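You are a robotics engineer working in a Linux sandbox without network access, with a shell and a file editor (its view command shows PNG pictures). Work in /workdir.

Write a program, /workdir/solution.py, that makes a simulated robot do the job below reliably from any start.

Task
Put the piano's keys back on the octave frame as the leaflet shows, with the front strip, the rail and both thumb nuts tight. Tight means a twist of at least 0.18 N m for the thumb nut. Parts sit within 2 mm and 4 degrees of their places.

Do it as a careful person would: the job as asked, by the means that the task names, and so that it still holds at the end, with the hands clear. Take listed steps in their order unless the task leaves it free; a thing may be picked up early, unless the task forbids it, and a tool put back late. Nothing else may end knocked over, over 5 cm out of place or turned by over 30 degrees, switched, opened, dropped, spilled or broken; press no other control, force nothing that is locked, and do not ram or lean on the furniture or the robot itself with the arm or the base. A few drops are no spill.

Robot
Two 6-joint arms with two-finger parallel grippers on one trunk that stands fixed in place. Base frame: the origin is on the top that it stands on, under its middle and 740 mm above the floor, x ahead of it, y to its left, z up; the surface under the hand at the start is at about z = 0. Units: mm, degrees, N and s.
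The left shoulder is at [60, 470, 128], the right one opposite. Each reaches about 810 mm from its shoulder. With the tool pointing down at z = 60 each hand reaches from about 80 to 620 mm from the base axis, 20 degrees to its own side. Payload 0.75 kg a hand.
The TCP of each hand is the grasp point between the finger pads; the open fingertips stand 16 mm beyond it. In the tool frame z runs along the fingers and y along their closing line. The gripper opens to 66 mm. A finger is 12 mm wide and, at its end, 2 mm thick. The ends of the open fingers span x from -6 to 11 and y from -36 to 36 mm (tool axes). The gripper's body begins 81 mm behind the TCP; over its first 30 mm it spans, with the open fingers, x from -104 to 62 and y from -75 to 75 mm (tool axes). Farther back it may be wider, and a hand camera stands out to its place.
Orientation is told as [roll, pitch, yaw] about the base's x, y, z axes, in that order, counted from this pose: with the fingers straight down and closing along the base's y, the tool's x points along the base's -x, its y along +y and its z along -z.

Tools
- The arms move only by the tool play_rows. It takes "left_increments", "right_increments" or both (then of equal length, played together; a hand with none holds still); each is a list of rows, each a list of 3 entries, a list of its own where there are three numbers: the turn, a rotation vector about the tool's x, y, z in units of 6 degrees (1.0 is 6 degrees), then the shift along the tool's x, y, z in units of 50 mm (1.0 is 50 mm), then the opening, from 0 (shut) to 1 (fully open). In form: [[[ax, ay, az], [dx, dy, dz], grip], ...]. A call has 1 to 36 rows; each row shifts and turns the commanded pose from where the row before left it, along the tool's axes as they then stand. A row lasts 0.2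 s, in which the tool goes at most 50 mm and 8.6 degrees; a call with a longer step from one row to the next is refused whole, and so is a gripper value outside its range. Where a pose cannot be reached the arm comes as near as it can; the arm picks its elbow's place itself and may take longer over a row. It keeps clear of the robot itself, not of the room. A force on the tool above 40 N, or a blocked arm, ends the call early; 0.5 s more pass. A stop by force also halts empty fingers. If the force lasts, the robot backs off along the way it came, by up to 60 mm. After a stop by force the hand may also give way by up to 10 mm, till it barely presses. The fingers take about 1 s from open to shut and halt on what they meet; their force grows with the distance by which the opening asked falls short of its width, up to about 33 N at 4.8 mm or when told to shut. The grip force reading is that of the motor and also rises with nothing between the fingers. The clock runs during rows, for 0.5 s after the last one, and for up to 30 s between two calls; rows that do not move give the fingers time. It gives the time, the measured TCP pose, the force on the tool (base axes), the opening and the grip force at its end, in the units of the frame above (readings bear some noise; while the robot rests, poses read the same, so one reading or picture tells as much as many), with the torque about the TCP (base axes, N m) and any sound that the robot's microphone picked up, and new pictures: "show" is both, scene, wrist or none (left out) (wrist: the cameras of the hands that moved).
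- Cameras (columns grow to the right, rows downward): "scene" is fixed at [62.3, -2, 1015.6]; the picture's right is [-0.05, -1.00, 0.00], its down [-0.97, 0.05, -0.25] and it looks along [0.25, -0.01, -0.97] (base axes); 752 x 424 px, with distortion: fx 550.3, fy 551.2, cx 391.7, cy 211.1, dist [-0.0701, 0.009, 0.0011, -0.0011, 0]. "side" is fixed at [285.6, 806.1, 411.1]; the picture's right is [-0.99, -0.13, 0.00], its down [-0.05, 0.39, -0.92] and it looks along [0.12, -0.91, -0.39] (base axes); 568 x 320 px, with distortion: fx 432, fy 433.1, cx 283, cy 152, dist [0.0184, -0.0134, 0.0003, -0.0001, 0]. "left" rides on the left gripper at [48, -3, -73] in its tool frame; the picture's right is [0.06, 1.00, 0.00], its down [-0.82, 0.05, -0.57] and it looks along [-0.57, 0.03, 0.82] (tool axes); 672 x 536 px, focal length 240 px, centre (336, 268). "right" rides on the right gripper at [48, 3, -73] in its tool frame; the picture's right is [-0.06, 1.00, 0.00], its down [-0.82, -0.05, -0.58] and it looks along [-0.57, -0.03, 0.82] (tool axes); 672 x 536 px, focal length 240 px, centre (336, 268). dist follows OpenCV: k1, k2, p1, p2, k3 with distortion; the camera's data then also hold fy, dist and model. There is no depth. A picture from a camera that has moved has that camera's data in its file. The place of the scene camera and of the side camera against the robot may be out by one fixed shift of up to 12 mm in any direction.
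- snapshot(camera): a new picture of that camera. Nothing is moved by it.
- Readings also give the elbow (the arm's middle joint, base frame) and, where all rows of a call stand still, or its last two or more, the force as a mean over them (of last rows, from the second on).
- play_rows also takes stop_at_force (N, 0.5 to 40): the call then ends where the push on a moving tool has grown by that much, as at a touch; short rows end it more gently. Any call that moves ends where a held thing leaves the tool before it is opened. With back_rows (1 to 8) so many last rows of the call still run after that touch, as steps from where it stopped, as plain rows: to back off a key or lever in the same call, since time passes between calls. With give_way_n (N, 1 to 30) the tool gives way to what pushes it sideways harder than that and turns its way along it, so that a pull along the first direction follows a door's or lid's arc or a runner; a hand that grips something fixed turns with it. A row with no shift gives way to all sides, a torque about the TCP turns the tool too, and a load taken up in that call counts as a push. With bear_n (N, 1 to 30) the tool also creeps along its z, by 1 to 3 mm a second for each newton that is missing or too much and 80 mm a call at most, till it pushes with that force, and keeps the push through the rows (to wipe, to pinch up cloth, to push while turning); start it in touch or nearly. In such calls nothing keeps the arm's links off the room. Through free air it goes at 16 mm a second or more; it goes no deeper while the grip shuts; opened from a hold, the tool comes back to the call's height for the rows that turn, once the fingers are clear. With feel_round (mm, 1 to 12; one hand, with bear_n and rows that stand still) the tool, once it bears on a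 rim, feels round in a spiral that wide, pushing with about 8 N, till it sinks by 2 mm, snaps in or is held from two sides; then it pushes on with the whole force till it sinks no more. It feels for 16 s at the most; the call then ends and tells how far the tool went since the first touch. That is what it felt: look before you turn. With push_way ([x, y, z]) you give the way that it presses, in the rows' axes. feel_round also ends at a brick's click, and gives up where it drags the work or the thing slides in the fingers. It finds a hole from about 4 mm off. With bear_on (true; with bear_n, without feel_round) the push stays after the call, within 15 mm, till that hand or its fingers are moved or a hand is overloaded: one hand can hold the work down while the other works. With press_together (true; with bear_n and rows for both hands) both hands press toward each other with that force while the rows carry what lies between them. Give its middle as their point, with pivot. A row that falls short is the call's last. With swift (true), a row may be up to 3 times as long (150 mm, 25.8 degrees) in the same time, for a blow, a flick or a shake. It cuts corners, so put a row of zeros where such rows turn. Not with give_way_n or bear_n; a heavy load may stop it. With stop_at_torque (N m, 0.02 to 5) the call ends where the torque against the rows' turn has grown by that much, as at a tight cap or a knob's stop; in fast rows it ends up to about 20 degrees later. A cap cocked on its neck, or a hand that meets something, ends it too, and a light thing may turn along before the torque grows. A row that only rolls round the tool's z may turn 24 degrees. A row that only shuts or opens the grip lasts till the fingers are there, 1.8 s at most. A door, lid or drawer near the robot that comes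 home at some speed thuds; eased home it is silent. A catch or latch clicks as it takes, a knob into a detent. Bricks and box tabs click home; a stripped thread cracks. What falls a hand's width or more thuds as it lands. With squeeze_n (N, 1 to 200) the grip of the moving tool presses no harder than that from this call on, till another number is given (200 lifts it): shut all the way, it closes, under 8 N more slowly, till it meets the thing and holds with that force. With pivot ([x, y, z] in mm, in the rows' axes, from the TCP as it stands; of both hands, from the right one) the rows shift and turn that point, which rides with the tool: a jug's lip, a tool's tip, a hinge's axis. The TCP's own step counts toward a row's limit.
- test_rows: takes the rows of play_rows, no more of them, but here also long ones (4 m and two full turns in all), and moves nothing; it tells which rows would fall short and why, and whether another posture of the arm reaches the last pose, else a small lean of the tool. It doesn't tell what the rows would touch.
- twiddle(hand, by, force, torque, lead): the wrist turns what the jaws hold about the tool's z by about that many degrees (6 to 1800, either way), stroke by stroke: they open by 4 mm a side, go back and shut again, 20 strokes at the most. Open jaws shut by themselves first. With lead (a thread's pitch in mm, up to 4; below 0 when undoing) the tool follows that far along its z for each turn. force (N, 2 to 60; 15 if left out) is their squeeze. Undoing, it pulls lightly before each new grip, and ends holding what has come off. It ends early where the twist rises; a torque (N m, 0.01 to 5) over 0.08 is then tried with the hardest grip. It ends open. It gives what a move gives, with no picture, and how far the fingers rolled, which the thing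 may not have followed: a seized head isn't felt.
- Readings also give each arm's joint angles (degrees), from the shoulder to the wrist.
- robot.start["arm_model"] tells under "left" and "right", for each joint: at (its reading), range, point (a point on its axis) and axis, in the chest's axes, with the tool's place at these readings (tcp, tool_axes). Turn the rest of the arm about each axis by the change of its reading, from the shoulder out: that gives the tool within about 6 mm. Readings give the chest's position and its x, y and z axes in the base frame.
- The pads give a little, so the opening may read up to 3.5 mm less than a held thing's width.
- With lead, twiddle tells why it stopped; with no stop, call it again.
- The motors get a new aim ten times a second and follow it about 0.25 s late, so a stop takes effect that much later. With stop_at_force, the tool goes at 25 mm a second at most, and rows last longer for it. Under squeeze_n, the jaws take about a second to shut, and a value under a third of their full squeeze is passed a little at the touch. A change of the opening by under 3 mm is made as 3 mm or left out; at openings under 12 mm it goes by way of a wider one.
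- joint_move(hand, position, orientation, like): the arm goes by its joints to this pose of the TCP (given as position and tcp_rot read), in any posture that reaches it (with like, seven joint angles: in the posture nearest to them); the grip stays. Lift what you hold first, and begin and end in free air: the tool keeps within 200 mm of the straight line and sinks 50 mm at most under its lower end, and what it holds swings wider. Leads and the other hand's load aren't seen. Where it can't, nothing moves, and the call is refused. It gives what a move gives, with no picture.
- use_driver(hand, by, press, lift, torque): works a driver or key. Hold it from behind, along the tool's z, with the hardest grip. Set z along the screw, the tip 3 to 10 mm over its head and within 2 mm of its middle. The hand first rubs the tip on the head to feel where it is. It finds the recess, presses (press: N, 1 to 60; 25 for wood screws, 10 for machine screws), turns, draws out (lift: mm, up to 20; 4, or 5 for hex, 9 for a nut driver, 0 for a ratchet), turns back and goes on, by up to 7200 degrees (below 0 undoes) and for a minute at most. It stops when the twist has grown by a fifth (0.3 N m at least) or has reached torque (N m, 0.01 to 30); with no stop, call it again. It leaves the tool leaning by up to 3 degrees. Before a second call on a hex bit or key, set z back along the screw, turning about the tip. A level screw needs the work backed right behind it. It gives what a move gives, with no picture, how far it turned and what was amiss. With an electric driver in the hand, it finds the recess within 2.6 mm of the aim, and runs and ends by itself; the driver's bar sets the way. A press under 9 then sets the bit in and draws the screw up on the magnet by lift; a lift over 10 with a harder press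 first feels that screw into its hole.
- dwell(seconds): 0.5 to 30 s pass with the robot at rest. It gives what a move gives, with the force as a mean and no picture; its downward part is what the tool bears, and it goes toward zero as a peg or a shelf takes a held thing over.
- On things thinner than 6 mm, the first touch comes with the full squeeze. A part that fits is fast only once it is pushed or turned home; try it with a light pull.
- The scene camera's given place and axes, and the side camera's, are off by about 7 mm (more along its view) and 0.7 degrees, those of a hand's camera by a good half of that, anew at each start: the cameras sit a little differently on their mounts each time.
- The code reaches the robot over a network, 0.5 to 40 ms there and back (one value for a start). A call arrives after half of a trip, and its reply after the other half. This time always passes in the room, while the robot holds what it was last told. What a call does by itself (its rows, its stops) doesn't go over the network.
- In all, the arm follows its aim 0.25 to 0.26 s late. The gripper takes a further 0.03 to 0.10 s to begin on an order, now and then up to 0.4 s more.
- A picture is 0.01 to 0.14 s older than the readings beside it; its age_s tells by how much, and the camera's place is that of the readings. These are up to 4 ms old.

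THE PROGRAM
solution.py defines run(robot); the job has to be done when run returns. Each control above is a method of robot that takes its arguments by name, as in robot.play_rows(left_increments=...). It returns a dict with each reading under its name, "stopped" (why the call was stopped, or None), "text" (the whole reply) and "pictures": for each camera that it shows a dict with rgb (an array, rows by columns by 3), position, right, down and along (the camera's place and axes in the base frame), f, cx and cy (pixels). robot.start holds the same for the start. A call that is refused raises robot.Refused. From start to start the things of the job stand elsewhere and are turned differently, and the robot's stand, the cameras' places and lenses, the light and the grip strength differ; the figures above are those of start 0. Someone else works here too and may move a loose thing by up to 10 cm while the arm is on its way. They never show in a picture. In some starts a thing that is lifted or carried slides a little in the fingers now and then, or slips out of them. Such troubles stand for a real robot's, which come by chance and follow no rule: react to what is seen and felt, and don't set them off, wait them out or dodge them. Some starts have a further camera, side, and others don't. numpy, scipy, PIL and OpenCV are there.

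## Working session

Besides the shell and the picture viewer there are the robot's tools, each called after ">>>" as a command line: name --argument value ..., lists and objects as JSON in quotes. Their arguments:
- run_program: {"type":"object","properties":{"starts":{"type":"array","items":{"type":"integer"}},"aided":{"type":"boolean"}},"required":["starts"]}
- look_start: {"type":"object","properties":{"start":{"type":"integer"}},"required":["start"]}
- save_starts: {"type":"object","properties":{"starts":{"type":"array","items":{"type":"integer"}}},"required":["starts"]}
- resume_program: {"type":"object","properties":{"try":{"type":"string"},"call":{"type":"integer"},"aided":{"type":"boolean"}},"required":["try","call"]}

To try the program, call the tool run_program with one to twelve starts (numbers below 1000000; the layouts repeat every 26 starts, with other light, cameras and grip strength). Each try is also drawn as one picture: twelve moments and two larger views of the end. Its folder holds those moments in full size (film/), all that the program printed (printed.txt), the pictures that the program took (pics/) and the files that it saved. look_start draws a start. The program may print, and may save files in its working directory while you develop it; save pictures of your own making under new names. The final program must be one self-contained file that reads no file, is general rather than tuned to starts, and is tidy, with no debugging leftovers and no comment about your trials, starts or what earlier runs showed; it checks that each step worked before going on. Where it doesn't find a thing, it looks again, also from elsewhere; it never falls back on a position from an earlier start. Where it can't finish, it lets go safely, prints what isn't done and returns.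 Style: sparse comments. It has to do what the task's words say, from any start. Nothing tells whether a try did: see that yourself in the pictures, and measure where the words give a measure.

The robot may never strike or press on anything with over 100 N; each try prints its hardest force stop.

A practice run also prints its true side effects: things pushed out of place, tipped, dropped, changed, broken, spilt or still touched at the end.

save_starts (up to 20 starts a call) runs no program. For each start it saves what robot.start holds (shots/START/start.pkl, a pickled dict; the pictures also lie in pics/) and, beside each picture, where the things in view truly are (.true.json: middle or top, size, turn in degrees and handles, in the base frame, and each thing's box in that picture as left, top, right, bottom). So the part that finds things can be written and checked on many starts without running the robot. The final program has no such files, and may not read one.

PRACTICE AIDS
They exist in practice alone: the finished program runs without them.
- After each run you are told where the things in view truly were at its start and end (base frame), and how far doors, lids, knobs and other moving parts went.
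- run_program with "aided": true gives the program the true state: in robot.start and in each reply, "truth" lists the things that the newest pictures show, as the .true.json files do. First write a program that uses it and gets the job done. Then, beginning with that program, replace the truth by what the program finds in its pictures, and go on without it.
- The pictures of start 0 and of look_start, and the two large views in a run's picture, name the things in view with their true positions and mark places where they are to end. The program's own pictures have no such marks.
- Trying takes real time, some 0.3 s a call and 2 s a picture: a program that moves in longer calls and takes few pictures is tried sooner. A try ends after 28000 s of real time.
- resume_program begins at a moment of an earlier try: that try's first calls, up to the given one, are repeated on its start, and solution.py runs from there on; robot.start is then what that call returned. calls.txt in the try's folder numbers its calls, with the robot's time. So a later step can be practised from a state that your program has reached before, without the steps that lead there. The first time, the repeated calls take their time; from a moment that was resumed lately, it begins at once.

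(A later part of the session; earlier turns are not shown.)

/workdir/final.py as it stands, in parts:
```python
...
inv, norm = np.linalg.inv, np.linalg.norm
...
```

>>> run_program --starts '[780,782,784,785,787,789,791,793,796,798,801,803]'

```text
start 780: the program ran to its end; ended at 1263 s after 714 calls; force stops 0; side effects: none; picture: runs/045_start780/film.png
truly, at the start (base frame, mm): octave frame middle [302.0, -35.0, 48.0], turned -89.0 degrees; red-dot key middle [313.0, 281.0, 22.0], turned -89.0 degrees; black piano key middle [327.0, -292.0, 28.0], turned -89.0 degrees; orange-dot key middle [324.0, -194.0, 22.0], turned -89.0 degrees; black piano key middle [328.0, -334.0, 28.0], turned -89.0 degrees; yellow-dot key middle [315.0, 181.0, 22.0], turned -89.0 degrees; green-dot key middle [325.0, -244.0, 22.0], turned -89.0 degrees; black piano key middle [329.0, -376.0, 28.0], turned -89.0 degrees; blue-dot key middle [311.0, 331.0, 22.0], turned -89.0 degrees; black piano key middle [446.0, -275.0, 28.0], turned 1.0 degrees; purple-dot key middle [316.0, 131.0, 22.0], turned -89.0 degrees; black piano key middle [488.0, -274.0, 28.0], turned 1.0 degrees; pink-dot key middle [314.0, 231.0, 22.0], turned -89.0 degrees; front strip middle [464.0, 234.0, 25.0], turned -89.0 degrees; key rail middle [470.0, -31.0, 19.0], turned -89.0 degrees; thumb nut middle [188.0, 263.0, 21.0], turned -89.0 degrees
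truly, at the end (base frame, mm): octave frame middle [300.0, -34.0, 48.0], turned -89.0 degrees; red-dot key middle [306.0, 36.0, 46.0], turned -89.0 degrees; black piano key middle [333.0, 28.0, 52.0], turned -88.0 degrees; orange-dot key middle [308.0, 13.0, 46.0], turned -88.0 degrees; black piano key middle [336.0, -68.0, 52.0], turned -89.0 degrees; yellow-dot key middle [307.0, -10.0, 46.0], turned -89.0 degrees; green-dot key middle [309.0, -34.0, 46.0], turned -88.0 degrees; black piano key middle [336.0, -95.0, 52.0], turned -89.0 degrees; blue-dot key middle [309.0, -58.0, 46.0], turned -88.0 degrees; black piano key middle [334.0, 0.0, 52.0], turned -89.0 degrees; purple-dot key middle [310.0, -81.0, 46.0], turned -89.0 degrees; black piano key middle [335.0, -41.0, 52.0], turned -89.0 degrees; pink-dot key middle [310.0, -104.0, 46.0], turned -88.0 degrees; front strip middle [197.0, -37.0, 39.0], turned -88.0 degrees; key rail middle [367.0, -32.0, 64.0], turned -88.0 degrees; thumb nut middle [369.0, -136.0, 80.0], turned 100.0 degrees

start 782: the program ran to its end; ended at 1252 s after 786 calls; force stops 0; side effects: none; picture: runs/045_start782/film.png
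truly, at the start (base frame, mm): octave frame middle [303.0, -20.0, 48.0], turned -91.0 degrees; red-dot key middle [327.0, 294.0, 22.0], turned -91.0 degrees; black piano key middle [318.0, -278.0, 28.0], turned -91.0 degrees; orange-dot key middle [318.0, -180.0, 22.0], turned -91.0 degrees; black piano key middle [317.0, -320.0, 28.0], turned -91.0 degrees; yellow-dot key middle [326.0, 194.0, 22.0], turned -91.0 degrees; green-dot key middle [317.0, -230.0, 22.0], turned -91.0 degrees; black piano key middle [316.0, -362.0, 28.0], turned -91.0 degrees; blue-dot key middle [328.0, 344.0, 22.0], turned -91.0 degrees; black piano key middle [437.0, -267.0, 28.0], turned -1.0 degrees; purple-dot key middle [325.0, 144.0, 22.0], turned -91.0 degrees; black piano key middle [479.0, -268.0, 28.0], turned -1.0 degrees; pink-dot key middle [326.0, 244.0, 22.0], turned -91.0 degrees; front strip middle [476.0, 242.0, 25.0], turned -91.0 degrees; key rail middle [471.0, -23.0, 19.0], turned -91.0 degrees; thumb nut middle [202.0, 282.0, 21.0], turned -91.0 degrees
truly, at the end (base frame, mm): octave frame middle [288.0, -27.0, 48.0], turned -96.0 degrees; red-dot key middle [304.0, 42.0, 46.0], turned -96.0 degrees; black piano key middle [328.0, 30.0, 52.0], turned -96.0 degrees; orange-dot key middle [301.0, 19.0, 46.0], turned -96.0 degrees; black piano key middle [318.0, -66.0, 52.0], turned -96.0 degrees; yellow-dot key middle [298.0, -5.0, 46.0], turned -96.0 degrees; green-dot key middle [296.0, -28.0, 46.0], turned -96.0 degrees; black piano key middle [316.0, -92.0, 52.0], turned -95.0 degrees; blue-dot key middle [294.0, -52.0, 46.0], turned -96.0 degrees; black piano key middle [325.0, 2.0, 52.0], turned -96.0 degrees; purple-dot key middle [292.0, -75.0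, 46.0], turned -96.0 degrees; black piano key middle [321.0, -40.0, 52.0], turned -96.0 degrees; pink-dot key middle [289.0, -99.0, 46.0], turned -96.0 degrees; front strip middle [186.0, -17.0, 39.0], turned -96.0 degrees; key rail middle [354.0, -35.0, 64.0], turned -96.0 degrees; thumb nut middle [344.0, -137.0, 80.0], turned -36.0 degrees

start 784: the program ran to its end; ended at 1234 s after 776 calls; force stops 0; side effects: none; picture: runs/045_start784/film.png
truly, at the start (base frame, mm): octave frame middle [289.0, 2.0, 48.0], turned -93.0 degrees; red-dot key middle [326.0, 315.0, 22.0], turned -93.0 degrees; black piano key middle [293.0, -257.0, 28.0], turned -93.0 degrees; orange-dot key middle [298.0, -159.0, 22.0], turned -93.0 degrees; black piano key middle [291.0, -299.0, 28.0], turned -93.0 degrees; yellow-dot key middle [320.0, 215.0, 22.0], turned -93.0 degrees; green-dot key middle [295.0, -209.0, 22.0], turned -93.0 degrees; black piano key middle [288.0, -341.0, 28.0], turned -93.0 degrees; blue-dot key middle [329.0, 365.0, 22.0], turned -93.0 degrees; black piano key middle [413.0, -250.0, 28.0], turned -3.0 degrees; purple-dot key middle [321.0, 150.0, 22.0], turned -96.0 degrees; black piano key middle [455.0, -253.0, 28.0], turned -3.0 degrees; pink-dot key middle [323.0, 265.0, 22.0], turned -93.0 degrees; front strip middle [473.0, 256.0, 25.0], turned -93.0 degrees; key rail middle [457.0, -8.0, 19.0], turned -93.0 degrees; thumb nut middle [200.0, 308.0, 21.0], turned -93.0 degrees
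truly, at the end (base frame, mm): octave frame middle [292.0, 4.0, 48.0], turned -92.0 degrees; red-dot key middle [303.0, 74.0, 46.0], turned -92.0 degrees; black piano key middle [328.0, 64.0, 52.0], turned -92.0 degrees; orange-dot key middle [302.0, 50.0, 46.0], turned -92.0 degrees; black piano key middle [325.0, -32.0, 52.0], turned -92.0 degrees; yellow-dot key middle [300.0, 28.0, 46.0], turned -92.0 degrees; green-dot key middle [300.0, 3.0, 46.0], turned -92.0 degrees; black piano key middle [323.0, -59.0, 52.0], turned -92.0 degrees; blue-dot key middle [299.0, -20.0, 46.0], turned -92.0 degrees; black piano key middle [327.0, 35.0, 52.0], turned -92.0 degrees; purple-dot key middle [298.0, -43.0, 46.0], turned -92.0 degrees; black piano key middle [325.0, -6.0, 52.0], turned -92.0 degrees; pink-dot key middle [298.0, -67.0, 46.0], turned -92.0 degrees; front strip middle [189.0, 7.0, 39.0], turned -92.0 degrees; key rail middle [357.0, 2.0, 64.0], turned -92.0 degrees; thumb nut middle [354.0, -102.0, 80.0], turned 67.0 degrees

start 785: the program ran to its end; ended at 1171 s after 712 calls; force stops 0; side effects: none; picture: runs/045_start785/film.png
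truly, at the start (base frame, mm): octave frame middle [299.0, -1.0, 48.0], turned -94.0 degrees; red-dot key middle [339.0, 312.0, 22.0], turned -94.0 degrees; black piano key middle [301.0, -260.0, 28.0], turned -94.0 degrees; orange-dot key middle [307.0, -162.0, 22.0], turned -94.0 degrees; black piano key middle [298.0, -302.0, 28.0], turned -94.0 degrees; yellow-dot key middle [332.0, 212.0, 22.0], turned -94.0 degrees; green-dot key middle [303.0, -212.0, 22.0], turned -94.0 degrees; black piano key middle [295.0, -344.0, 28.0], turned -94.0 degrees; blue-dot key middle [342.0, 362.0, 22.0], turned -94.0 degrees; black piano key middle [421.0, -254.0, 28.0], turned -4.0 degrees; purple-dot key middle [329.0, 162.0, 22.0], turned -94.0 degrees; black piano key middle [463.0, -257.0, 28.0], turned -4.0 degrees; pink-dot key middle [335.0, 262.0, 22.0], turned -94.0 degrees; front strip middle [485.0, 252.0, 25.0], turned -94.0 degrees; key rail middle [467.0, -13.0, 19.0], turned -94.0 degrees; thumb nut middle [213.0, 305.0, 21.0], turned -94.0 degrees
truly, at the end (base frame, mm): octave frame middle [286.0, -8.0, 48.0], turned -98.0 degrees; red-dot key middle [305.0, 60.0, 46.0], turned -99.0 degrees; black piano key middle [329.0, 47.0, 52.0], turned -99.0 degrees; orange-dot key middle [301.0, 37.0, 46.0], turned -98.0 degrees; black piano key middle [315.0, -48.0, 52.0], turned -99.0 degrees; yellow-dot key middle [297.0, 14.0, 46.0], turned -98.0 degrees; green-dot key middle [294.0, -9.0, 46.0], turned -98.0 degrees; black piano key middle [310.0, -75.0, 52.0], turned -98.0 degrees; blue-dot key middle [291.0, -33.0, 46.0], turned -98.0 degrees; black piano key middle [324.0, 19.0, 52.0], turned -98.0 degrees; purple-dot key middle [287.0, -56.0, 46.0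], turned -98.0 degrees; black piano key middle [318.0, -21.0, 52.0], turned -98.0 degrees; pink-dot key middle [284.0, -79.0, 46.0], turned -98.0 degrees; front strip middle [184.0, 7.0, 39.0], turned -98.0 degrees; key rail middle [351.0, -18.0, 64.0], turned -98.0 degrees; thumb nut middle [336.0, -121.0, 80.0], turned 53.0 degrees

start 787: the program ran to its end; ended at 1214 s after 773 calls; force stops 0; side effects: none; picture: runs/045_start787/film.png
truly, at the start (base frame, mm): octave frame middle [290.0, 23.0, 48.0], turned -93.0 degrees; red-dot key middle [327.0, 336.0, 22.0], turned -93.0 degrees; black piano key middle [293.0, -236.0, 28.0], turned -93.0 degrees; orange-dot key middle [298.0, -138.0, 22.0], turned -93.0 degrees; black piano key middle [291.0, -278.0, 28.0], turned -93.0 degrees; yellow-dot key middle [321.0, 236.0, 22.0], turned -93.0 degrees; green-dot key middle [295.0, -188.0, 22.0], turned -93.0 degrees; black piano key middle [288.0, -320.0, 28.0], turned -93.0 degrees; blue-dot key middle [330.0, 386.0, 22.0], turned -93.0 degrees; black piano key middle [413.0, -229.0, 28.0], turned -3.0 degrees; purple-dot key middle [318.0, 186.0, 22.0], turned -93.0 degrees; black piano key middle [455.0, -231.0, 28.0], turned -3.0 degrees; pink-dot key middle [324.0, 286.0, 22.0], turned -93.0 degrees; front strip middle [474.0, 277.0, 25.0], turned -93.0 degrees; key rail middle [458.0, 13.0, 19.0], turned -93.0 degrees; thumb nut middle [201.0, 329.0, 21.0], turned -93.0 degrees
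truly, at the end (base frame, mm): octave frame middle [290.0, 24.0, 48.0], turned -93.0 degrees; red-dot key middle [302.0, 95.0, 46.0], turned -93.0 degrees; black piano key middle [327.0, 84.0, 52.0], turned -93.0 degrees; orange-dot key middle [300.0, 71.0, 46.0], turned -93.0 degrees; black piano key middle [323.0, -12.0, 52.0], turned -93.0 degrees; yellow-dot key middle [299.0, 47.0, 46.0], turned -93.0 degrees; green-dot key middle [299.0, 24.0, 46.0], turned -93.0 degrees; black piano key middle [321.0, -40.0, 52.0], turned -93.0 degrees; blue-dot key middle [297.0, 0.0, 46.0], turned -93.0 degrees; black piano key middle [326.0, 55.0, 52.0], turned -93.0 degrees; purple-dot key middle [296.0, -23.0, 46.0], turned -93.0 degrees; black piano key middle [324.0, 14.0, 52.0], turned -93.0 degrees; pink-dot key middle [295.0, -47.0, 46.0], turned -93.0 degrees; front strip middle [187.0, 29.0, 39.0], turned -93.0 degrees; key rail middle [356.0, 21.0, 64.0], turned -93.0 degrees; thumb nut middle [351.0, -83.0, 80.0], turned 59.0 degrees

start 789: the program ran to its end; ended at 1273 s after 831 calls; force stops 0; side effects: none; picture: runs/045_start789/film.png
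truly, at the start (base frame, mm): octave frame middle [301.0, -18.0, 48.0], turned -93.0 degrees; red-dot key middle [332.0, 296.0, 22.0], turned -93.0 degrees; black piano key middle [308.0, -277.0, 28.0], turned -92.0 degrees; orange-dot key middle [312.0, -179.0, 22.0], turned -93.0 degrees; black piano key middle [306.0, -319.0, 28.0], turned -92.0 degrees; yellow-dot key middle [328.0, 196.0, 22.0], turned -93.0 degrees; green-dot key middle [309.0, -229.0, 22.0], turned -93.0 degrees; black piano key middle [305.0, -361.0, 28.0], turned -92.0 degrees; blue-dot key middle [334.0, 346.0, 22.0], turned -93.0 degrees; black piano key middle [428.0, -268.0, 28.0], turned -2.0 degrees; purple-dot key middle [326.0, 146.0, 22.0], turned -93.0 degrees; black piano key middle [470.0, -270.0, 28.0], turned -2.0 degrees; pink-dot key middle [330.0, 246.0, 22.0], turned -93.0 degrees; front strip middle [480.0, 239.0, 25.0], turned -93.0 degrees; key rail middle [468.0, -26.0, 19.0], turned -93.0 degrees; thumb nut middle [207.0, 286.0, 21.0], turned -93.0 degrees
truly, at the end (base frame, mm): octave frame middle [292.0, -24.0, 48.0], turned -96.0 degrees; red-dot key middle [308.0, 45.0, 46.0], turned -96.0 degrees; black piano key middle [332.0, 33.0, 52.0], turned -96.0 degrees; orange-dot key middle [306.0, 22.0, 46.0], turned -96.0 degrees; black piano key middle [322.0, -63.0, 52.0], turned -96.0 degrees; yellow-dot key middle [302.0, -2.0, 46.0], turned -96.0 degrees; green-dot key middle [300.0, -25.0, 46.0], turned -96.0 degrees; black piano key middle [318.0, -90.0, 52.0], turned -96.0 degrees; blue-dot key middle [297.0, -48.0, 46.0], turned -96.0 degrees; black piano key middle [329.0, 5.0, 52.0], turned -96.0 degrees; purple-dot key middle [295.0, -72.0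, 46.0], turned -96.0 degrees; black piano key middle [324.0, -36.0, 52.0], turned -96.0 degrees; pink-dot key middle [293.0, -95.0, 46.0], turned -96.0 degrees; front strip middle [189.0, -12.0, 39.0], turned -96.0 degrees; key rail middle [357.0, -32.0, 64.0], turned -96.0 degrees; thumb nut middle [346.0, -135.0, 80.0], turned -34.0 degrees

start 791: the program ran to its end; ended at 1183 s after 708 calls; force stops 0; side effects: none; picture: runs/045_start791/film.png
truly, at the start (base frame, mm): octave frame middle [288.0, -24.0, 48.0], turned -89.0 degrees; red-dot key middle [301.0, 291.0, 22.0], turned -89.0 degrees; black piano key middle [312.0, -282.0, 28.0], turned -89.0 degrees; orange-dot key middle [309.0, -184.0, 22.0], turned -89.0 degrees; black piano key middle [312.0, -324.0, 28.0], turned -89.0 degrees; yellow-dot key middle [302.0, 191.0, 22.0], turned -89.0 degrees; green-dot key middle [310.0, -234.0, 22.0], turned -89.0 degrees; black piano key middle [313.0, -366.0, 28.0], turned -89.0 degrees; blue-dot key middle [300.0, 341.0, 22.0], turned -89.0 degrees; black piano key middle [430.0, -266.0, 28.0], turned 1.0 degrees; purple-dot key middle [303.0, 141.0, 22.0], turned -89.0 degrees; black piano key middle [472.0, -265.0, 28.0], turned 1.0 degrees; pink-dot key middle [302.0, 241.0, 22.0], turned -89.0 degrees; front strip middle [452.0, 243.0, 25.0], turned -89.0 degrees; key rail middle [456.0, -22.0, 19.0], turned -89.0 degrees; thumb nut middle [176.0, 274.0, 21.0], turned -89.0 degrees
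truly, at the end (base frame, mm): octave frame middle [290.0, -21.0, 48.0], turned -87.0 degrees; red-dot key middle [295.0, 50.0, 46.0], turned -87.0 degrees; black piano key middle [320.0, 42.0, 52.0], turned -87.0 degrees; orange-dot key middle [295.0, 26.0, 46.0], turned -87.0 degrees; black piano key middle [325.0, -54.0, 52.0], turned -87.0 degrees; yellow-dot key middle [297.0, 3.0, 46.0], turned -87.0 degrees; green-dot key middle [297.0, -21.0, 46.0], turned -87.0 degrees; black piano key middle [326.0, -82.0, 52.0], turned -87.0 degrees; blue-dot key middle [298.0, -44.0, 46.0], turned -87.0 degrees; black piano key middle [322.0, 14.0, 52.0], turned -87.0 degrees; purple-dot key middle [300.0, -68.0, 46.0], turned -87.0 degrees; black piano key middle [324.0, -28.0, 52.0], turned -87.0 degrees; pink-dot key middle [302.0, -90.0, 46.0], turned -87.0 degrees; front strip middle [187.0, -26.0, 39.0], turned -87.0 degrees; key rail middle [356.0, -17.0, 64.0], turned -87.0 degrees; thumb nut middle [361.0, -121.0, 80.0], turned 172.0 degrees

start 793: the program ran to its end; ended at 1254 s after 772 calls; force stops 0; side effects: none; picture: runs/045_start793/film.png
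truly, at the start (base frame, mm): octave frame middle [266.0, 24.0, 48.0], turned -96.0 degrees; red-dot key middle [316.0, 336.0, 22.0], turned -96.0 degrees; black piano key middle [259.0, -235.0, 28.0], turned -96.0 degrees; orange-dot key middle [268.0, -137.0, 22.0], turned -96.0 degrees; black piano key middle [255.0, -276.0, 28.0], turned -96.0 degrees; yellow-dot key middle [306.0, 236.0, 22.0], turned -96.0 degrees; green-dot key middle [263.0, -187.0, 22.0], turned -96.0 degrees; black piano key middle [251.0, -318.0, 28.0], turned -96.0 degrees; blue-dot key middle [321.0, 385.0, 22.0], turned -96.0 degrees; black piano key middle [379.0, -233.0, 28.0], turned -6.0 degrees; purple-dot key middle [301.0, 186.0, 22.0], turned -96.0 degrees; black piano key middle [421.0, -237.0, 28.0], turned -6.0 degrees; pink-dot key middle [311.0, 286.0, 22.0], turned -96.0 degrees; front strip middle [460.0, 271.0, 25.0], turned -96.0 degrees; key rail middle [433.0, 7.0, 19.0], turned -96.0 degrees; thumb nut middle [190.0, 333.0, 21.0], turned -96.0 degrees
truly, at the end (base frame, mm): octave frame middle [266.0, 25.0, 48.0], turned -96.0 degrees; red-dot key middle [281.0, 94.0, 46.0], turned -96.0 degrees; black piano key middle [305.0, 82.0, 52.0], turned -95.0 degrees; orange-dot key middle [278.0, 70.0, 46.0], turned -96.0 degrees; black piano key middle [296.0, -14.0, 52.0], turned -96.0 degrees; yellow-dot key middle [276.0, 47.0, 46.0], turned -95.0 degrees; green-dot key middle [274.0, 23.0, 46.0], turned -96.0 degrees; black piano key middle [294.0, -40.0, 52.0], turned -96.0 degrees; blue-dot key middle [272.0, 0.0, 46.0], turned -96.0 degrees; black piano key middle [302.0, 54.0, 52.0], turned -96.0 degrees; purple-dot key middle [269.0, -23.0, 46.0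], turned -96.0 degrees; black piano key middle [299.0, 13.0, 52.0], turned -95.0 degrees; pink-dot key middle [266.0, -46.0, 46.0], turned -96.0 degrees; front strip middle [163.0, 34.0, 39.0], turned -95.0 degrees; key rail middle [331.0, 18.0, 64.0], turned -95.0 degrees; thumb nut middle [321.0, -85.0, 80.0], turned 55.0 degrees

start 796: the program ran to its end; ended at 1184 s after 733 calls; force stops 0; side effects: none; picture: runs/045_start796/film.png
truly, at the start (base frame, mm): octave frame middle [279.0, 58.0, 48.0], turned -95.0 degrees; red-dot key middle [325.0, 371.0, 22.0], turned -95.0 degrees; black piano key middle [275.0, -200.0, 28.0], turned -95.0 degrees; orange-dot key middle [283.0, -103.0, 22.0], turned -95.0 degrees; black piano key middle [271.0, -242.0, 28.0], turned -95.0 degrees; yellow-dot key middle [316.0, 271.0, 22.0], turned -95.0 degrees; green-dot key middle [278.0, -152.0, 22.0], turned -95.0 degrees; black piano key middle [268.0, -284.0, 28.0], turned -95.0 degrees; blue-dot key middle [329.0, 420.0, 22.0], turned -95.0 degrees; black piano key middle [395.0, -197.0, 28.0], turned -5.0 degrees; purple-dot key middle [311.0, 221.0, 22.0], turned -95.0 degrees; black piano key middle [437.0, -200.0, 28.0], turned -5.0 degrees; pink-dot key middle [320.0, 321.0, 22.0], turned -95.0 degrees; front strip middle [470.0, 308.0, 25.0], turned -95.0 degrees; key rail middle [446.0, 44.0, 19.0], turned -95.0 degrees; thumb nut middle [199.0, 367.0, 21.0], turned -95.0 degrees
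truly, at the end (base frame, mm): octave frame middle [277.0, 59.0, 48.0], turned -95.0 degrees; red-dot key middle [291.0, 129.0, 46.0], turned -95.0 degrees; black piano key middle [316.0, 117.0, 52.0], turned -95.0 degrees; orange-dot key middle [289.0, 105.0, 46.0], turned -95.0 degrees; black piano key middle [308.0, 21.0, 52.0], turned -95.0 degrees; yellow-dot key middle [287.0, 82.0, 46.0], turned -95.0 degrees; green-dot key middle [285.0, 59.0, 46.0], turned -95.0 degrees; black piano key middle [305.0, -6.0, 52.0], turned -95.0 degrees; blue-dot key middle [283.0, 35.0, 46.0], turned -95.0 degrees; black piano key middle [313.0, 89.0, 52.0], turned -95.0 degrees; purple-dot key middle [280.0, 12.0, 46.0], turned -95.0 degrees; black piano key middle [310.0, 48.0, 52.0], turned -95.0 degrees; pink-dot key middle [278.0, -12.0, 46.0], turned -95.0 degrees; front strip middle [174.0, 68.0, 39.0], turned -95.0 degrees; key rail middle [343.0, 54.0, 64.0], turned -95.0 degrees; thumb nut middle [334.0, -50.0, 80.0], turned 53.0 degrees

start 798: the program ran to its end; ended at 1207 s after 745 calls; force stops 0; side effects: none; picture: runs/045_start798/film.png
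truly, at the start (base frame, mm): octave frame middle [299.0, -22.0, 48.0], turned -93.0 degrees; red-dot key middle [336.0, 291.0, 22.0], turned -93.0 degrees; black piano key middle [303.0, -281.0, 28.0], turned -93.0 degrees; orange-dot key middle [308.0, -183.0, 22.0], turned -93.0 degrees; black piano key middle [301.0, -323.0, 28.0], turned -93.0 degrees; yellow-dot key middle [330.0, 191.0, 22.0], turned -93.0 degrees; green-dot key middle [305.0, -233.0, 22.0], turned -93.0 degrees; black piano key middle [298.0, -365.0, 28.0], turned -93.0 degrees; blue-dot key middle [338.0, 341.0, 22.0], turned -93.0 degrees; black piano key middle [423.0, -274.0, 28.0], turned -3.0 degrees; purple-dot key middle [327.0, 141.0, 22.0], turned -93.0 degrees; black piano key middle [465.0, -276.0, 28.0], turned -3.0 degrees; pink-dot key middle [333.0, 241.0, 22.0], turned -93.0 degrees; front strip middle [482.0, 232.0, 25.0], turned -93.0 degrees; key rail middle [467.0, -32.0, 19.0], turned -93.0 degrees; thumb nut middle [191.0, 284.0, 21.0], turned 172.0 degrees
truly, at the end (base frame, mm): octave frame middle [296.0, -23.0, 48.0], turned -94.0 degrees; red-dot key middle [309.0, 47.0, 46.0], turned -93.0 degrees; black piano key middle [333.0, 36.0, 52.0], turned -94.0 degrees; orange-dot key middle [307.0, 24.0, 46.0], turned -94.0 degrees; black piano key middle [327.0, -60.0, 52.0], turned -94.0 degrees; yellow-dot key middle [305.0, 1.0, 46.0], turned -94.0 degrees; green-dot key middle [303.0, -23.0, 46.0], turned -94.0 degrees; black piano key middle [325.0, -87.0, 52.0], turned -94.0 degrees; blue-dot key middle [302.0, -47.0, 46.0], turned -94.0 degrees; black piano key middle [332.0, 8.0, 52.0], turned -94.0 degrees; purple-dot key middle [301.0, -70.0,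 46.0], turned -94.0 degrees; black piano key middle [329.0, -33.0, 52.0], turned -93.0 degrees; pink-dot key middle [299.0, -94.0, 46.0], turned -94.0 degrees; front strip middle [193.0, -16.0, 39.0], turned -94.0 degrees; key rail middle [362.0, -27.0, 64.0], turned -93.0 degrees; thumb nut middle [355.0, -131.0, 80.0], turned 178.0 degrees

start 801: the program ran to its end; ended at 1204 s after 746 calls; force stops 0; side effects: none; picture: runs/045_start801/film.png
truly, at the start (base frame, mm): octave frame middle [310.0, -21.0, 48.0], turned -88.0 degrees; red-dot key middle [318.0, 294.0, 22.0], turned -88.0 degrees; black piano key middle [338.0, -279.0, 28.0], turned -88.0 degrees; orange-dot key middle [334.0, -181.0, 22.0], turned -88.0 degrees; black piano key middle [340.0, -321.0, 28.0], turned -88.0 degrees; yellow-dot key middle [321.0, 194.0, 22.0], turned -88.0 degrees; green-dot key middle [336.0, -231.0, 22.0], turned -88.0 degrees; black piano key middle [341.0, -363.0, 28.0], turned -88.0 degrees; blue-dot key middle [316.0, 344.0, 22.0], turned -88.0 degrees; black piano key middle [457.0, -261.0, 28.0], turned 2.0 degrees; purple-dot key middle [323.0, 144.0, 22.0], turned -88.0 degrees; black piano key middle [499.0, -259.0, 28.0], turned 2.0 degrees; pink-dot key middle [319.0, 244.0, 22.0], turned -88.0 degrees; front strip middle [469.0, 249.0, 25.0], turned -88.0 degrees; key rail middle [478.0, -16.0, 19.0], turned -88.0 degrees; thumb nut middle [193.0, 275.0, 21.0], turned -88.0 degrees
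truly, at the end (base frame, mm): octave frame middle [309.0, -20.0, 48.0], turned -87.0 degrees; red-dot key middle [313.0, 51.0, 46.0], turned -87.0 degrees; black piano key middle [340.0, 42.0, 52.0], turned -87.0 degrees; orange-dot key middle [315.0, 28.0, 46.0], turned -87.0 degrees; black piano key middle [344.0, -53.0, 52.0], turned -87.0 degrees; yellow-dot key middle [316.0, 4.0, 46.0], turned -87.0 degrees; green-dot key middle [317.0, -20.0, 46.0], turned -87.0 degrees; black piano key middle [345.0, -80.0, 52.0], turned -88.0 degrees; blue-dot key middle [318.0, -43.0, 46.0], turned -87.0 degrees; black piano key middle [341.0, 14.0, 52.0], turned -87.0 degrees; purple-dot key middle [318.0, -66.0, 46.0], turned -87.0 degrees; black piano key middle [343.0, -27.0, 52.0], turned -88.0 degrees; pink-dot key middle [320.0, -90.0, 46.0], turned -87.0 degrees; front strip middle [206.0, -25.0, 39.0], turned -87.0 degrees; key rail middle [375.0, -16.0, 64.0], turned -88.0 degrees; thumb nut middle [380.0, -121.0, 80.0], turned 75.0 degrees

start 803: the program ran to its end; ended at 1658 s after 1021 calls; force stops 0; side effects: none; picture: runs/045_start803/film.png
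truly, at the start (base frame, mm): octave frame middle [303.0, -12.0, 48.0], turned -91.0 degrees; red-dot key middle [328.0, 302.0, 22.0], turned -91.0 degrees; black piano key middle [317.0, -271.0, 28.0], turned -91.0 degrees; orange-dot key middle [318.0, -173.0, 22.0], turned -91.0 degrees; black piano key middle [316.0, -313.0, 28.0], turned -91.0 degrees; yellow-dot key middle [326.0, 202.0, 22.0], turned -91.0 degrees; green-dot key middle [317.0, -223.0, 22.0], turned -91.0 degrees; black piano key middle [315.0, -355.0, 28.0], turned -91.0 degrees; blue-dot key middle [329.0, 352.0, 22.0], turned -91.0 degrees; black piano key middle [436.0, -259.0, 28.0], turned -1.0 degrees; purple-dot key middle [325.0, 152.0, 22.0], turned -91.0 degrees; black piano key middle [478.0, -260.0, 28.0], turned -1.0 degrees; pink-dot key middle [327.0, 252.0, 22.0], turned -91.0 degrees; front strip middle [477.0, 249.0, 25.0], turned -91.0 degrees; key rail middle [471.0, -16.0, 19.0], turned -91.0 degrees; thumb nut middle [203.0, 290.0, 21.0], turned -91.0 degrees
truly, at the end (base frame, mm): octave frame middle [303.0, -10.0, 48.0], turned -90.0 degrees; red-dot key middle [311.0, 61.0, 46.0], turned -90.0 degrees; black piano key middle [337.0, 51.0, 52.0], turned -90.0 degrees; orange-dot key middle [312.0, 37.0, 46.0], turned -90.0 degrees; black piano key middle [337.0, -45.0, 52.0], turned -90.0 degrees; yellow-dot key middle [311.0, 14.0, 46.0], turned -90.0 degrees; green-dot key middle [311.0, -10.0, 46.0], turned -90.0 degrees; black piano key middle [336.0, -72.0, 52.0], turned -90.0 degrees; blue-dot key middle [311.0, -33.0, 46.0], turned -90.0 degrees; black piano key middle [337.0, 23.0, 52.0], turned -90.0 degrees; purple-dot key middle [311.0, -57.0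, 46.0], turned -90.0 degrees; black piano key middle [337.0, -19.0, 52.0], turned -90.0 degrees; pink-dot key middle [310.0, -80.0, 46.0], turned -90.0 degrees; front strip middle [200.0, -9.0, 39.0], turned -90.0 degrees; key rail middle [369.0, -9.0, 64.0], turned -91.0 degrees; thumb nut middle [369.0, -114.0, 80.0], turned 71.0 degrees
```

```bash
cd /workdir; cmp final.py solution.py && echo same; wc -c runs/045_start*/printed.txt | head -12; ls runs/045_start803/film | tail -4; python - <<'E'
import glob,cv2,numpy as np,json,os
tiles=[]
for d in sorted(glob.glob('runs/045_start*')):
    im=cv2.imread(d+'/film.png');t=im[405:595,960:1280]
    f=sorted(glob.glob(d+'/film/*'));f=[x for x in f if x.endswith(('.png','.jpg'))]
    big=cv2.imread(f[11] if len(f)>11 else f[-1])
    hsv=cv2.cvtColor(big,cv2.COLOR_BGR2HSV)
    m=cv2.morphologyEx(((hsv[...,0]>45)&(hsv[...,0]<85)&(hsv[...,1]>70)).astype(np.uint8),cv2.MORPH_CLOSE,np.ones((7,7)))
    m=cv2.morphologyEx(m,cv2.MORPH_OPEN,np.ones((15,15)))
    y,x=np.nonzero(m);cx,cy=int(x.mean()),int(y.mean())
    p=cv2.copyMakeBorder(big,130,130,130,130,0)[cy+20:cy+240,cx+10:cx+250]
    p=cv2.resize(p,None,fx=1.6,fy=1.6,interpolation=cv2.INTER_CUBIC);cv2.putText(p,d[-3:],(5,22),0,0.8,(0,255,255),2);tiles.append(p)
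cv2.imwrite('tmp/a.jpg',np.vstack([np.hstack(tiles[i:i+4]) for i in (0,4,8)]),[1,92])
E
python - <<'E'
import numpy as np
# frame x,y,turn ; C,D,E,F,G,A,B ; blacks ; strip ; rail ; nut
R={780:[(300,-34,-89),(306,36),(308,13),(307,-10),(309,-34),(309,-58),(310,-81),(310,-104),(333,28),(334,0),(335,-41),(336,-68),(336,-95),(197,-37),(367,-32),(369,-136)],
782:[(288,-27,-96),(304,42),(301,19),(298,-5),(296,-28),(294,-52),(292,-75),(289,-99),(328,30),(325,2),(321,-40),(318,-66),(316,-92),(186,-17),(354,-35),(344,-137)],
784:[(292,4,-92),(303,74),(302,50),(300,28),(300,3),(299,-20),(298,-43),(298,-67),(328,64),(327,35),(325,-6),(325,-32),(323,-59),(189,7),(357,2),(354,-102)],
785:[(286,-8,-98),(305,60),(301,37),(297,14),(294,-9),(291,-33),(287,-56),(284,-79),(329,47),(324,19),(318,-21),(315,-48),(310,-75),(184,7),(351,-18),(336,-121)],
787:[(290,24,-93),(302,95),(300,71),(299,47),(299,24),(297,0),(296,-23),(295,-47),(327,84),(326,55),(324,14),(323,-12),(321,-40),(187,29),(356,21),(351,-83)],
789:[(292,-24,-96),(308,45),(306,22),(302,-2),(300,-25),(297,-48),(295,-72),(293,-95),(332,33),(329,5),(324,-36),(322,-63),(318,-90),(189,-12),(357,-32),(346,-135)],
791:[(290,-21,-87),(295,50),(295,26),(297,3),(297,-21),(298,-44),(300,-68),(302,-90),(320,42),(322,14),(324,-28),(325,-54),(326,-82),(187,-26),(356,-17),(361,-121)],
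793:[(266,25,-96),(281,94),(278,70),(276,47),(274,23),(272,0),(269,-23),(266,-46),(305,82),(302,54),(299,13),(296,-14),(294,-40),(163,34),(331,18),(321,-85)],
796:[(277,59,-95),(291,129),(289,105),(287,82),(285,59),(283,35),(280,12),(278,-12),(316,117),(313,89),(310,48),(308,21),(305,-6),(174,68),(343,54),(334,-50)],
798:[(296,-23,-94),(309,47),(307,24),(305,1),(303,-23),(302,-47),(301,-70),(299,-94),(333,36),(332,8),(329,-33),(327,-60),(325,-87),(193,-16),(362,-27),(355,-131)],
801:[(309,-20,-87),(313,51),(315,28),(316,4),(317,-20),(318,-43),(318,-66),(320,-90),(340,42),(341,14),(343,-27),(344,-53),(345,-80),(206,-25),(375,-16),(380,-121)],
803:[(303,-10,-90),(311,61),(312,37),(311,14),(311,-10),(311,-33),(311,-57),(310,-80),(337,51),(337,23),(337,-19),(337,-45),(336,-72),(200,-9),(369,-9),(369,-114)]}
L=[]
for k,v in R.items():
    x,y,a=v[0];a=np.radians(a+90);M=np.array([[np.cos(a),np.sin(a)],[-np.sin(a),np.cos(a)]])
    L.append((np.array(v[1:])-[x,y])@M.T)
L=np.array(L);print(L.mean(0).round(1).tolist());print(dict(zip(R,np.linalg.norm(L-L.mean(0),axis=2).max(1).round(1))))
E
```

```text
same
0 runs/045_start780/printed.txt
0 runs/045_start782/printed.txt
0 runs/045_start784/printed.txt
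0 runs/045_start785/printed.txt
0 runs/045_start787/printed.txt
0 runs/045_start789/printed.txt
0 runs/045_start791/printed.txt
0 runs/045_start793/printed.txt
0 runs/045_start796/printed.txt
0 runs/045_start798/printed.txt
0 runs/045_start801/printed.txt
0 runs/045_start803/printed.txt
08_959s.png
09_1185s.png
10_1386s.png
11_1658s.png
[[8.2, 70.5], [8.2, 47.0], [7.7, 23.6], [8.0, -0.1], [8.0, -23.7], [7.9, -47.0], [8.0, -70.5], [33.8, 61.1], [33.8, 32.8], [33.8, -8.5], [34.1, -35.1], [33.6, -62.2], [-103.1, -0.1], [66.0, 0.1], [66.1, -103.9]]
{780: np.float64(1.4), 782: np.float64(1.3), 784: np.float64(1.0), 785: np.float64(1.3), 787: np.float64(1.1), 789: np.float64(1.4), 791: np.float64(1.3), 793: np.float64(1.7), 796: np.float64(1.0), 798: np.float64(1.2), 801: np.float64(1.5), 803: np.float64(1.1)}
```

View /workdir/tmp/a.jpg

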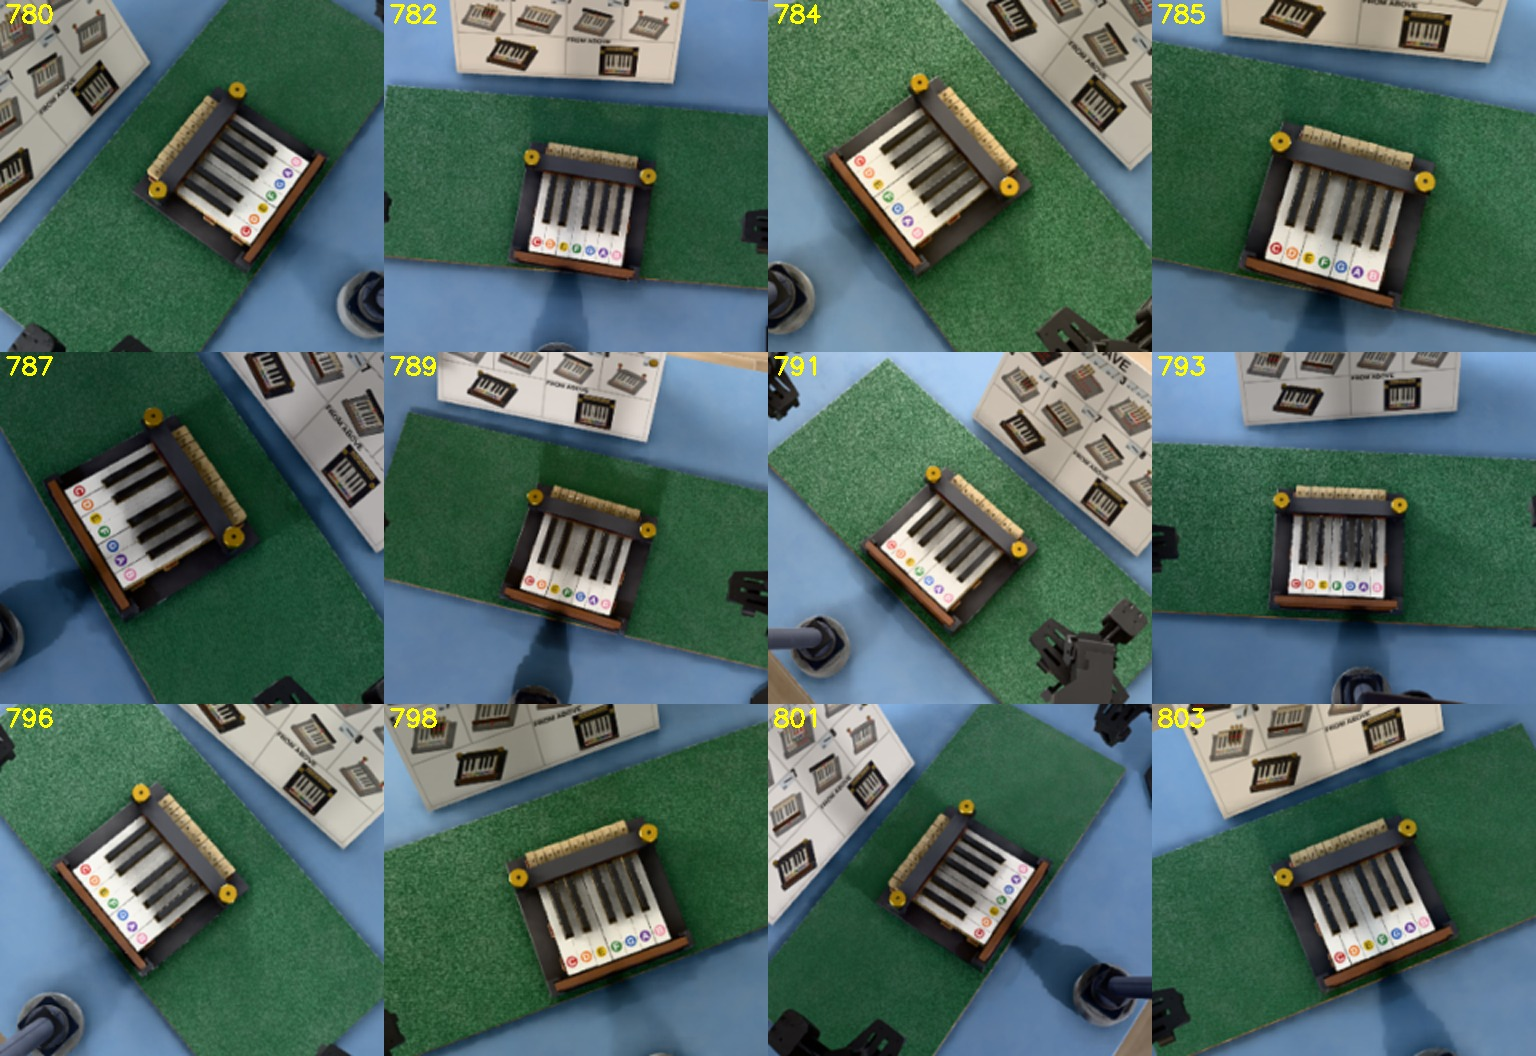

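View /workdir/runs/045_start803/film.png

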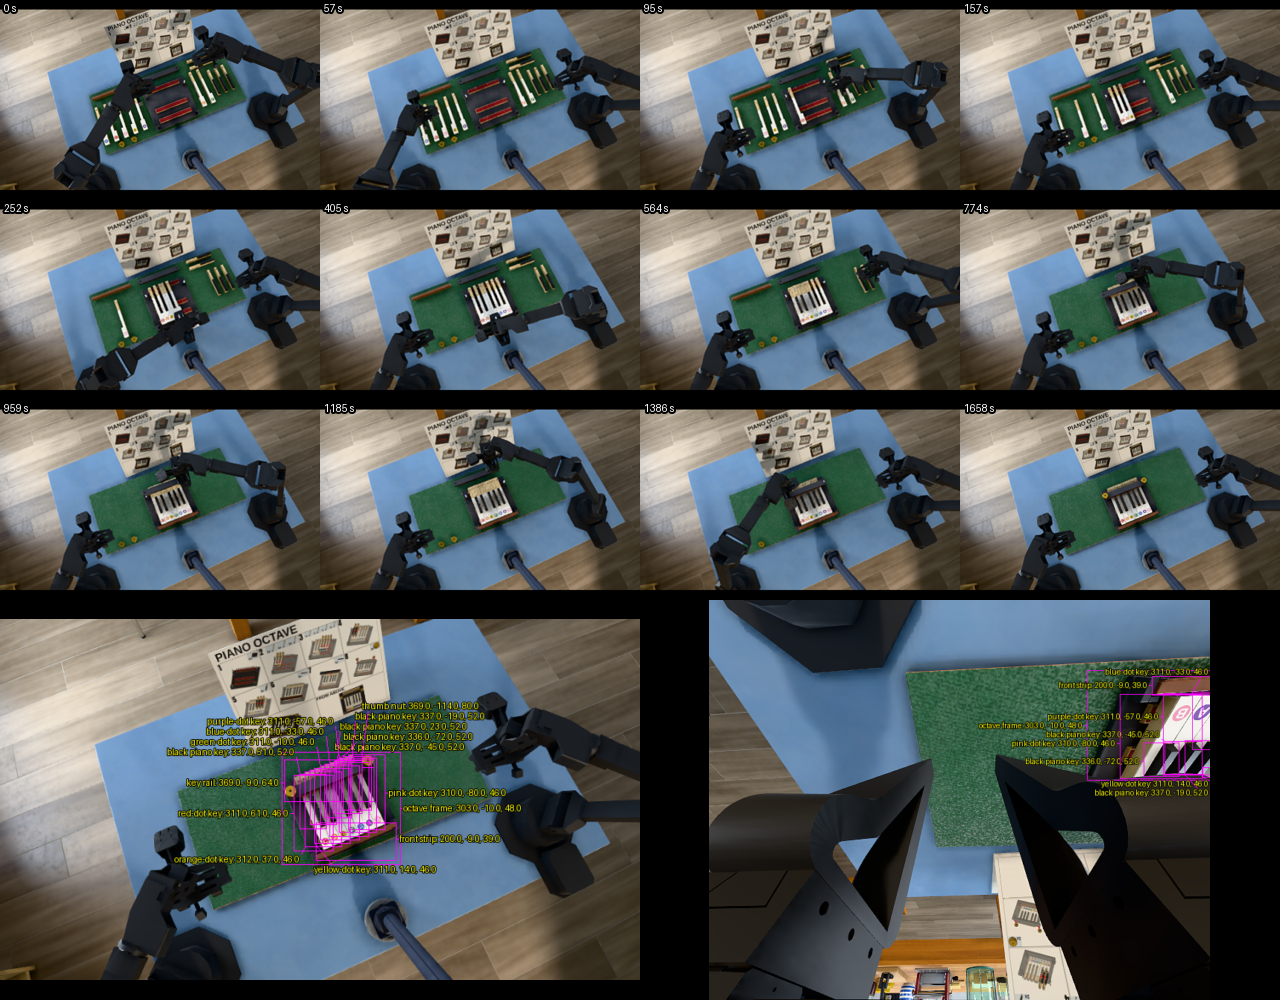

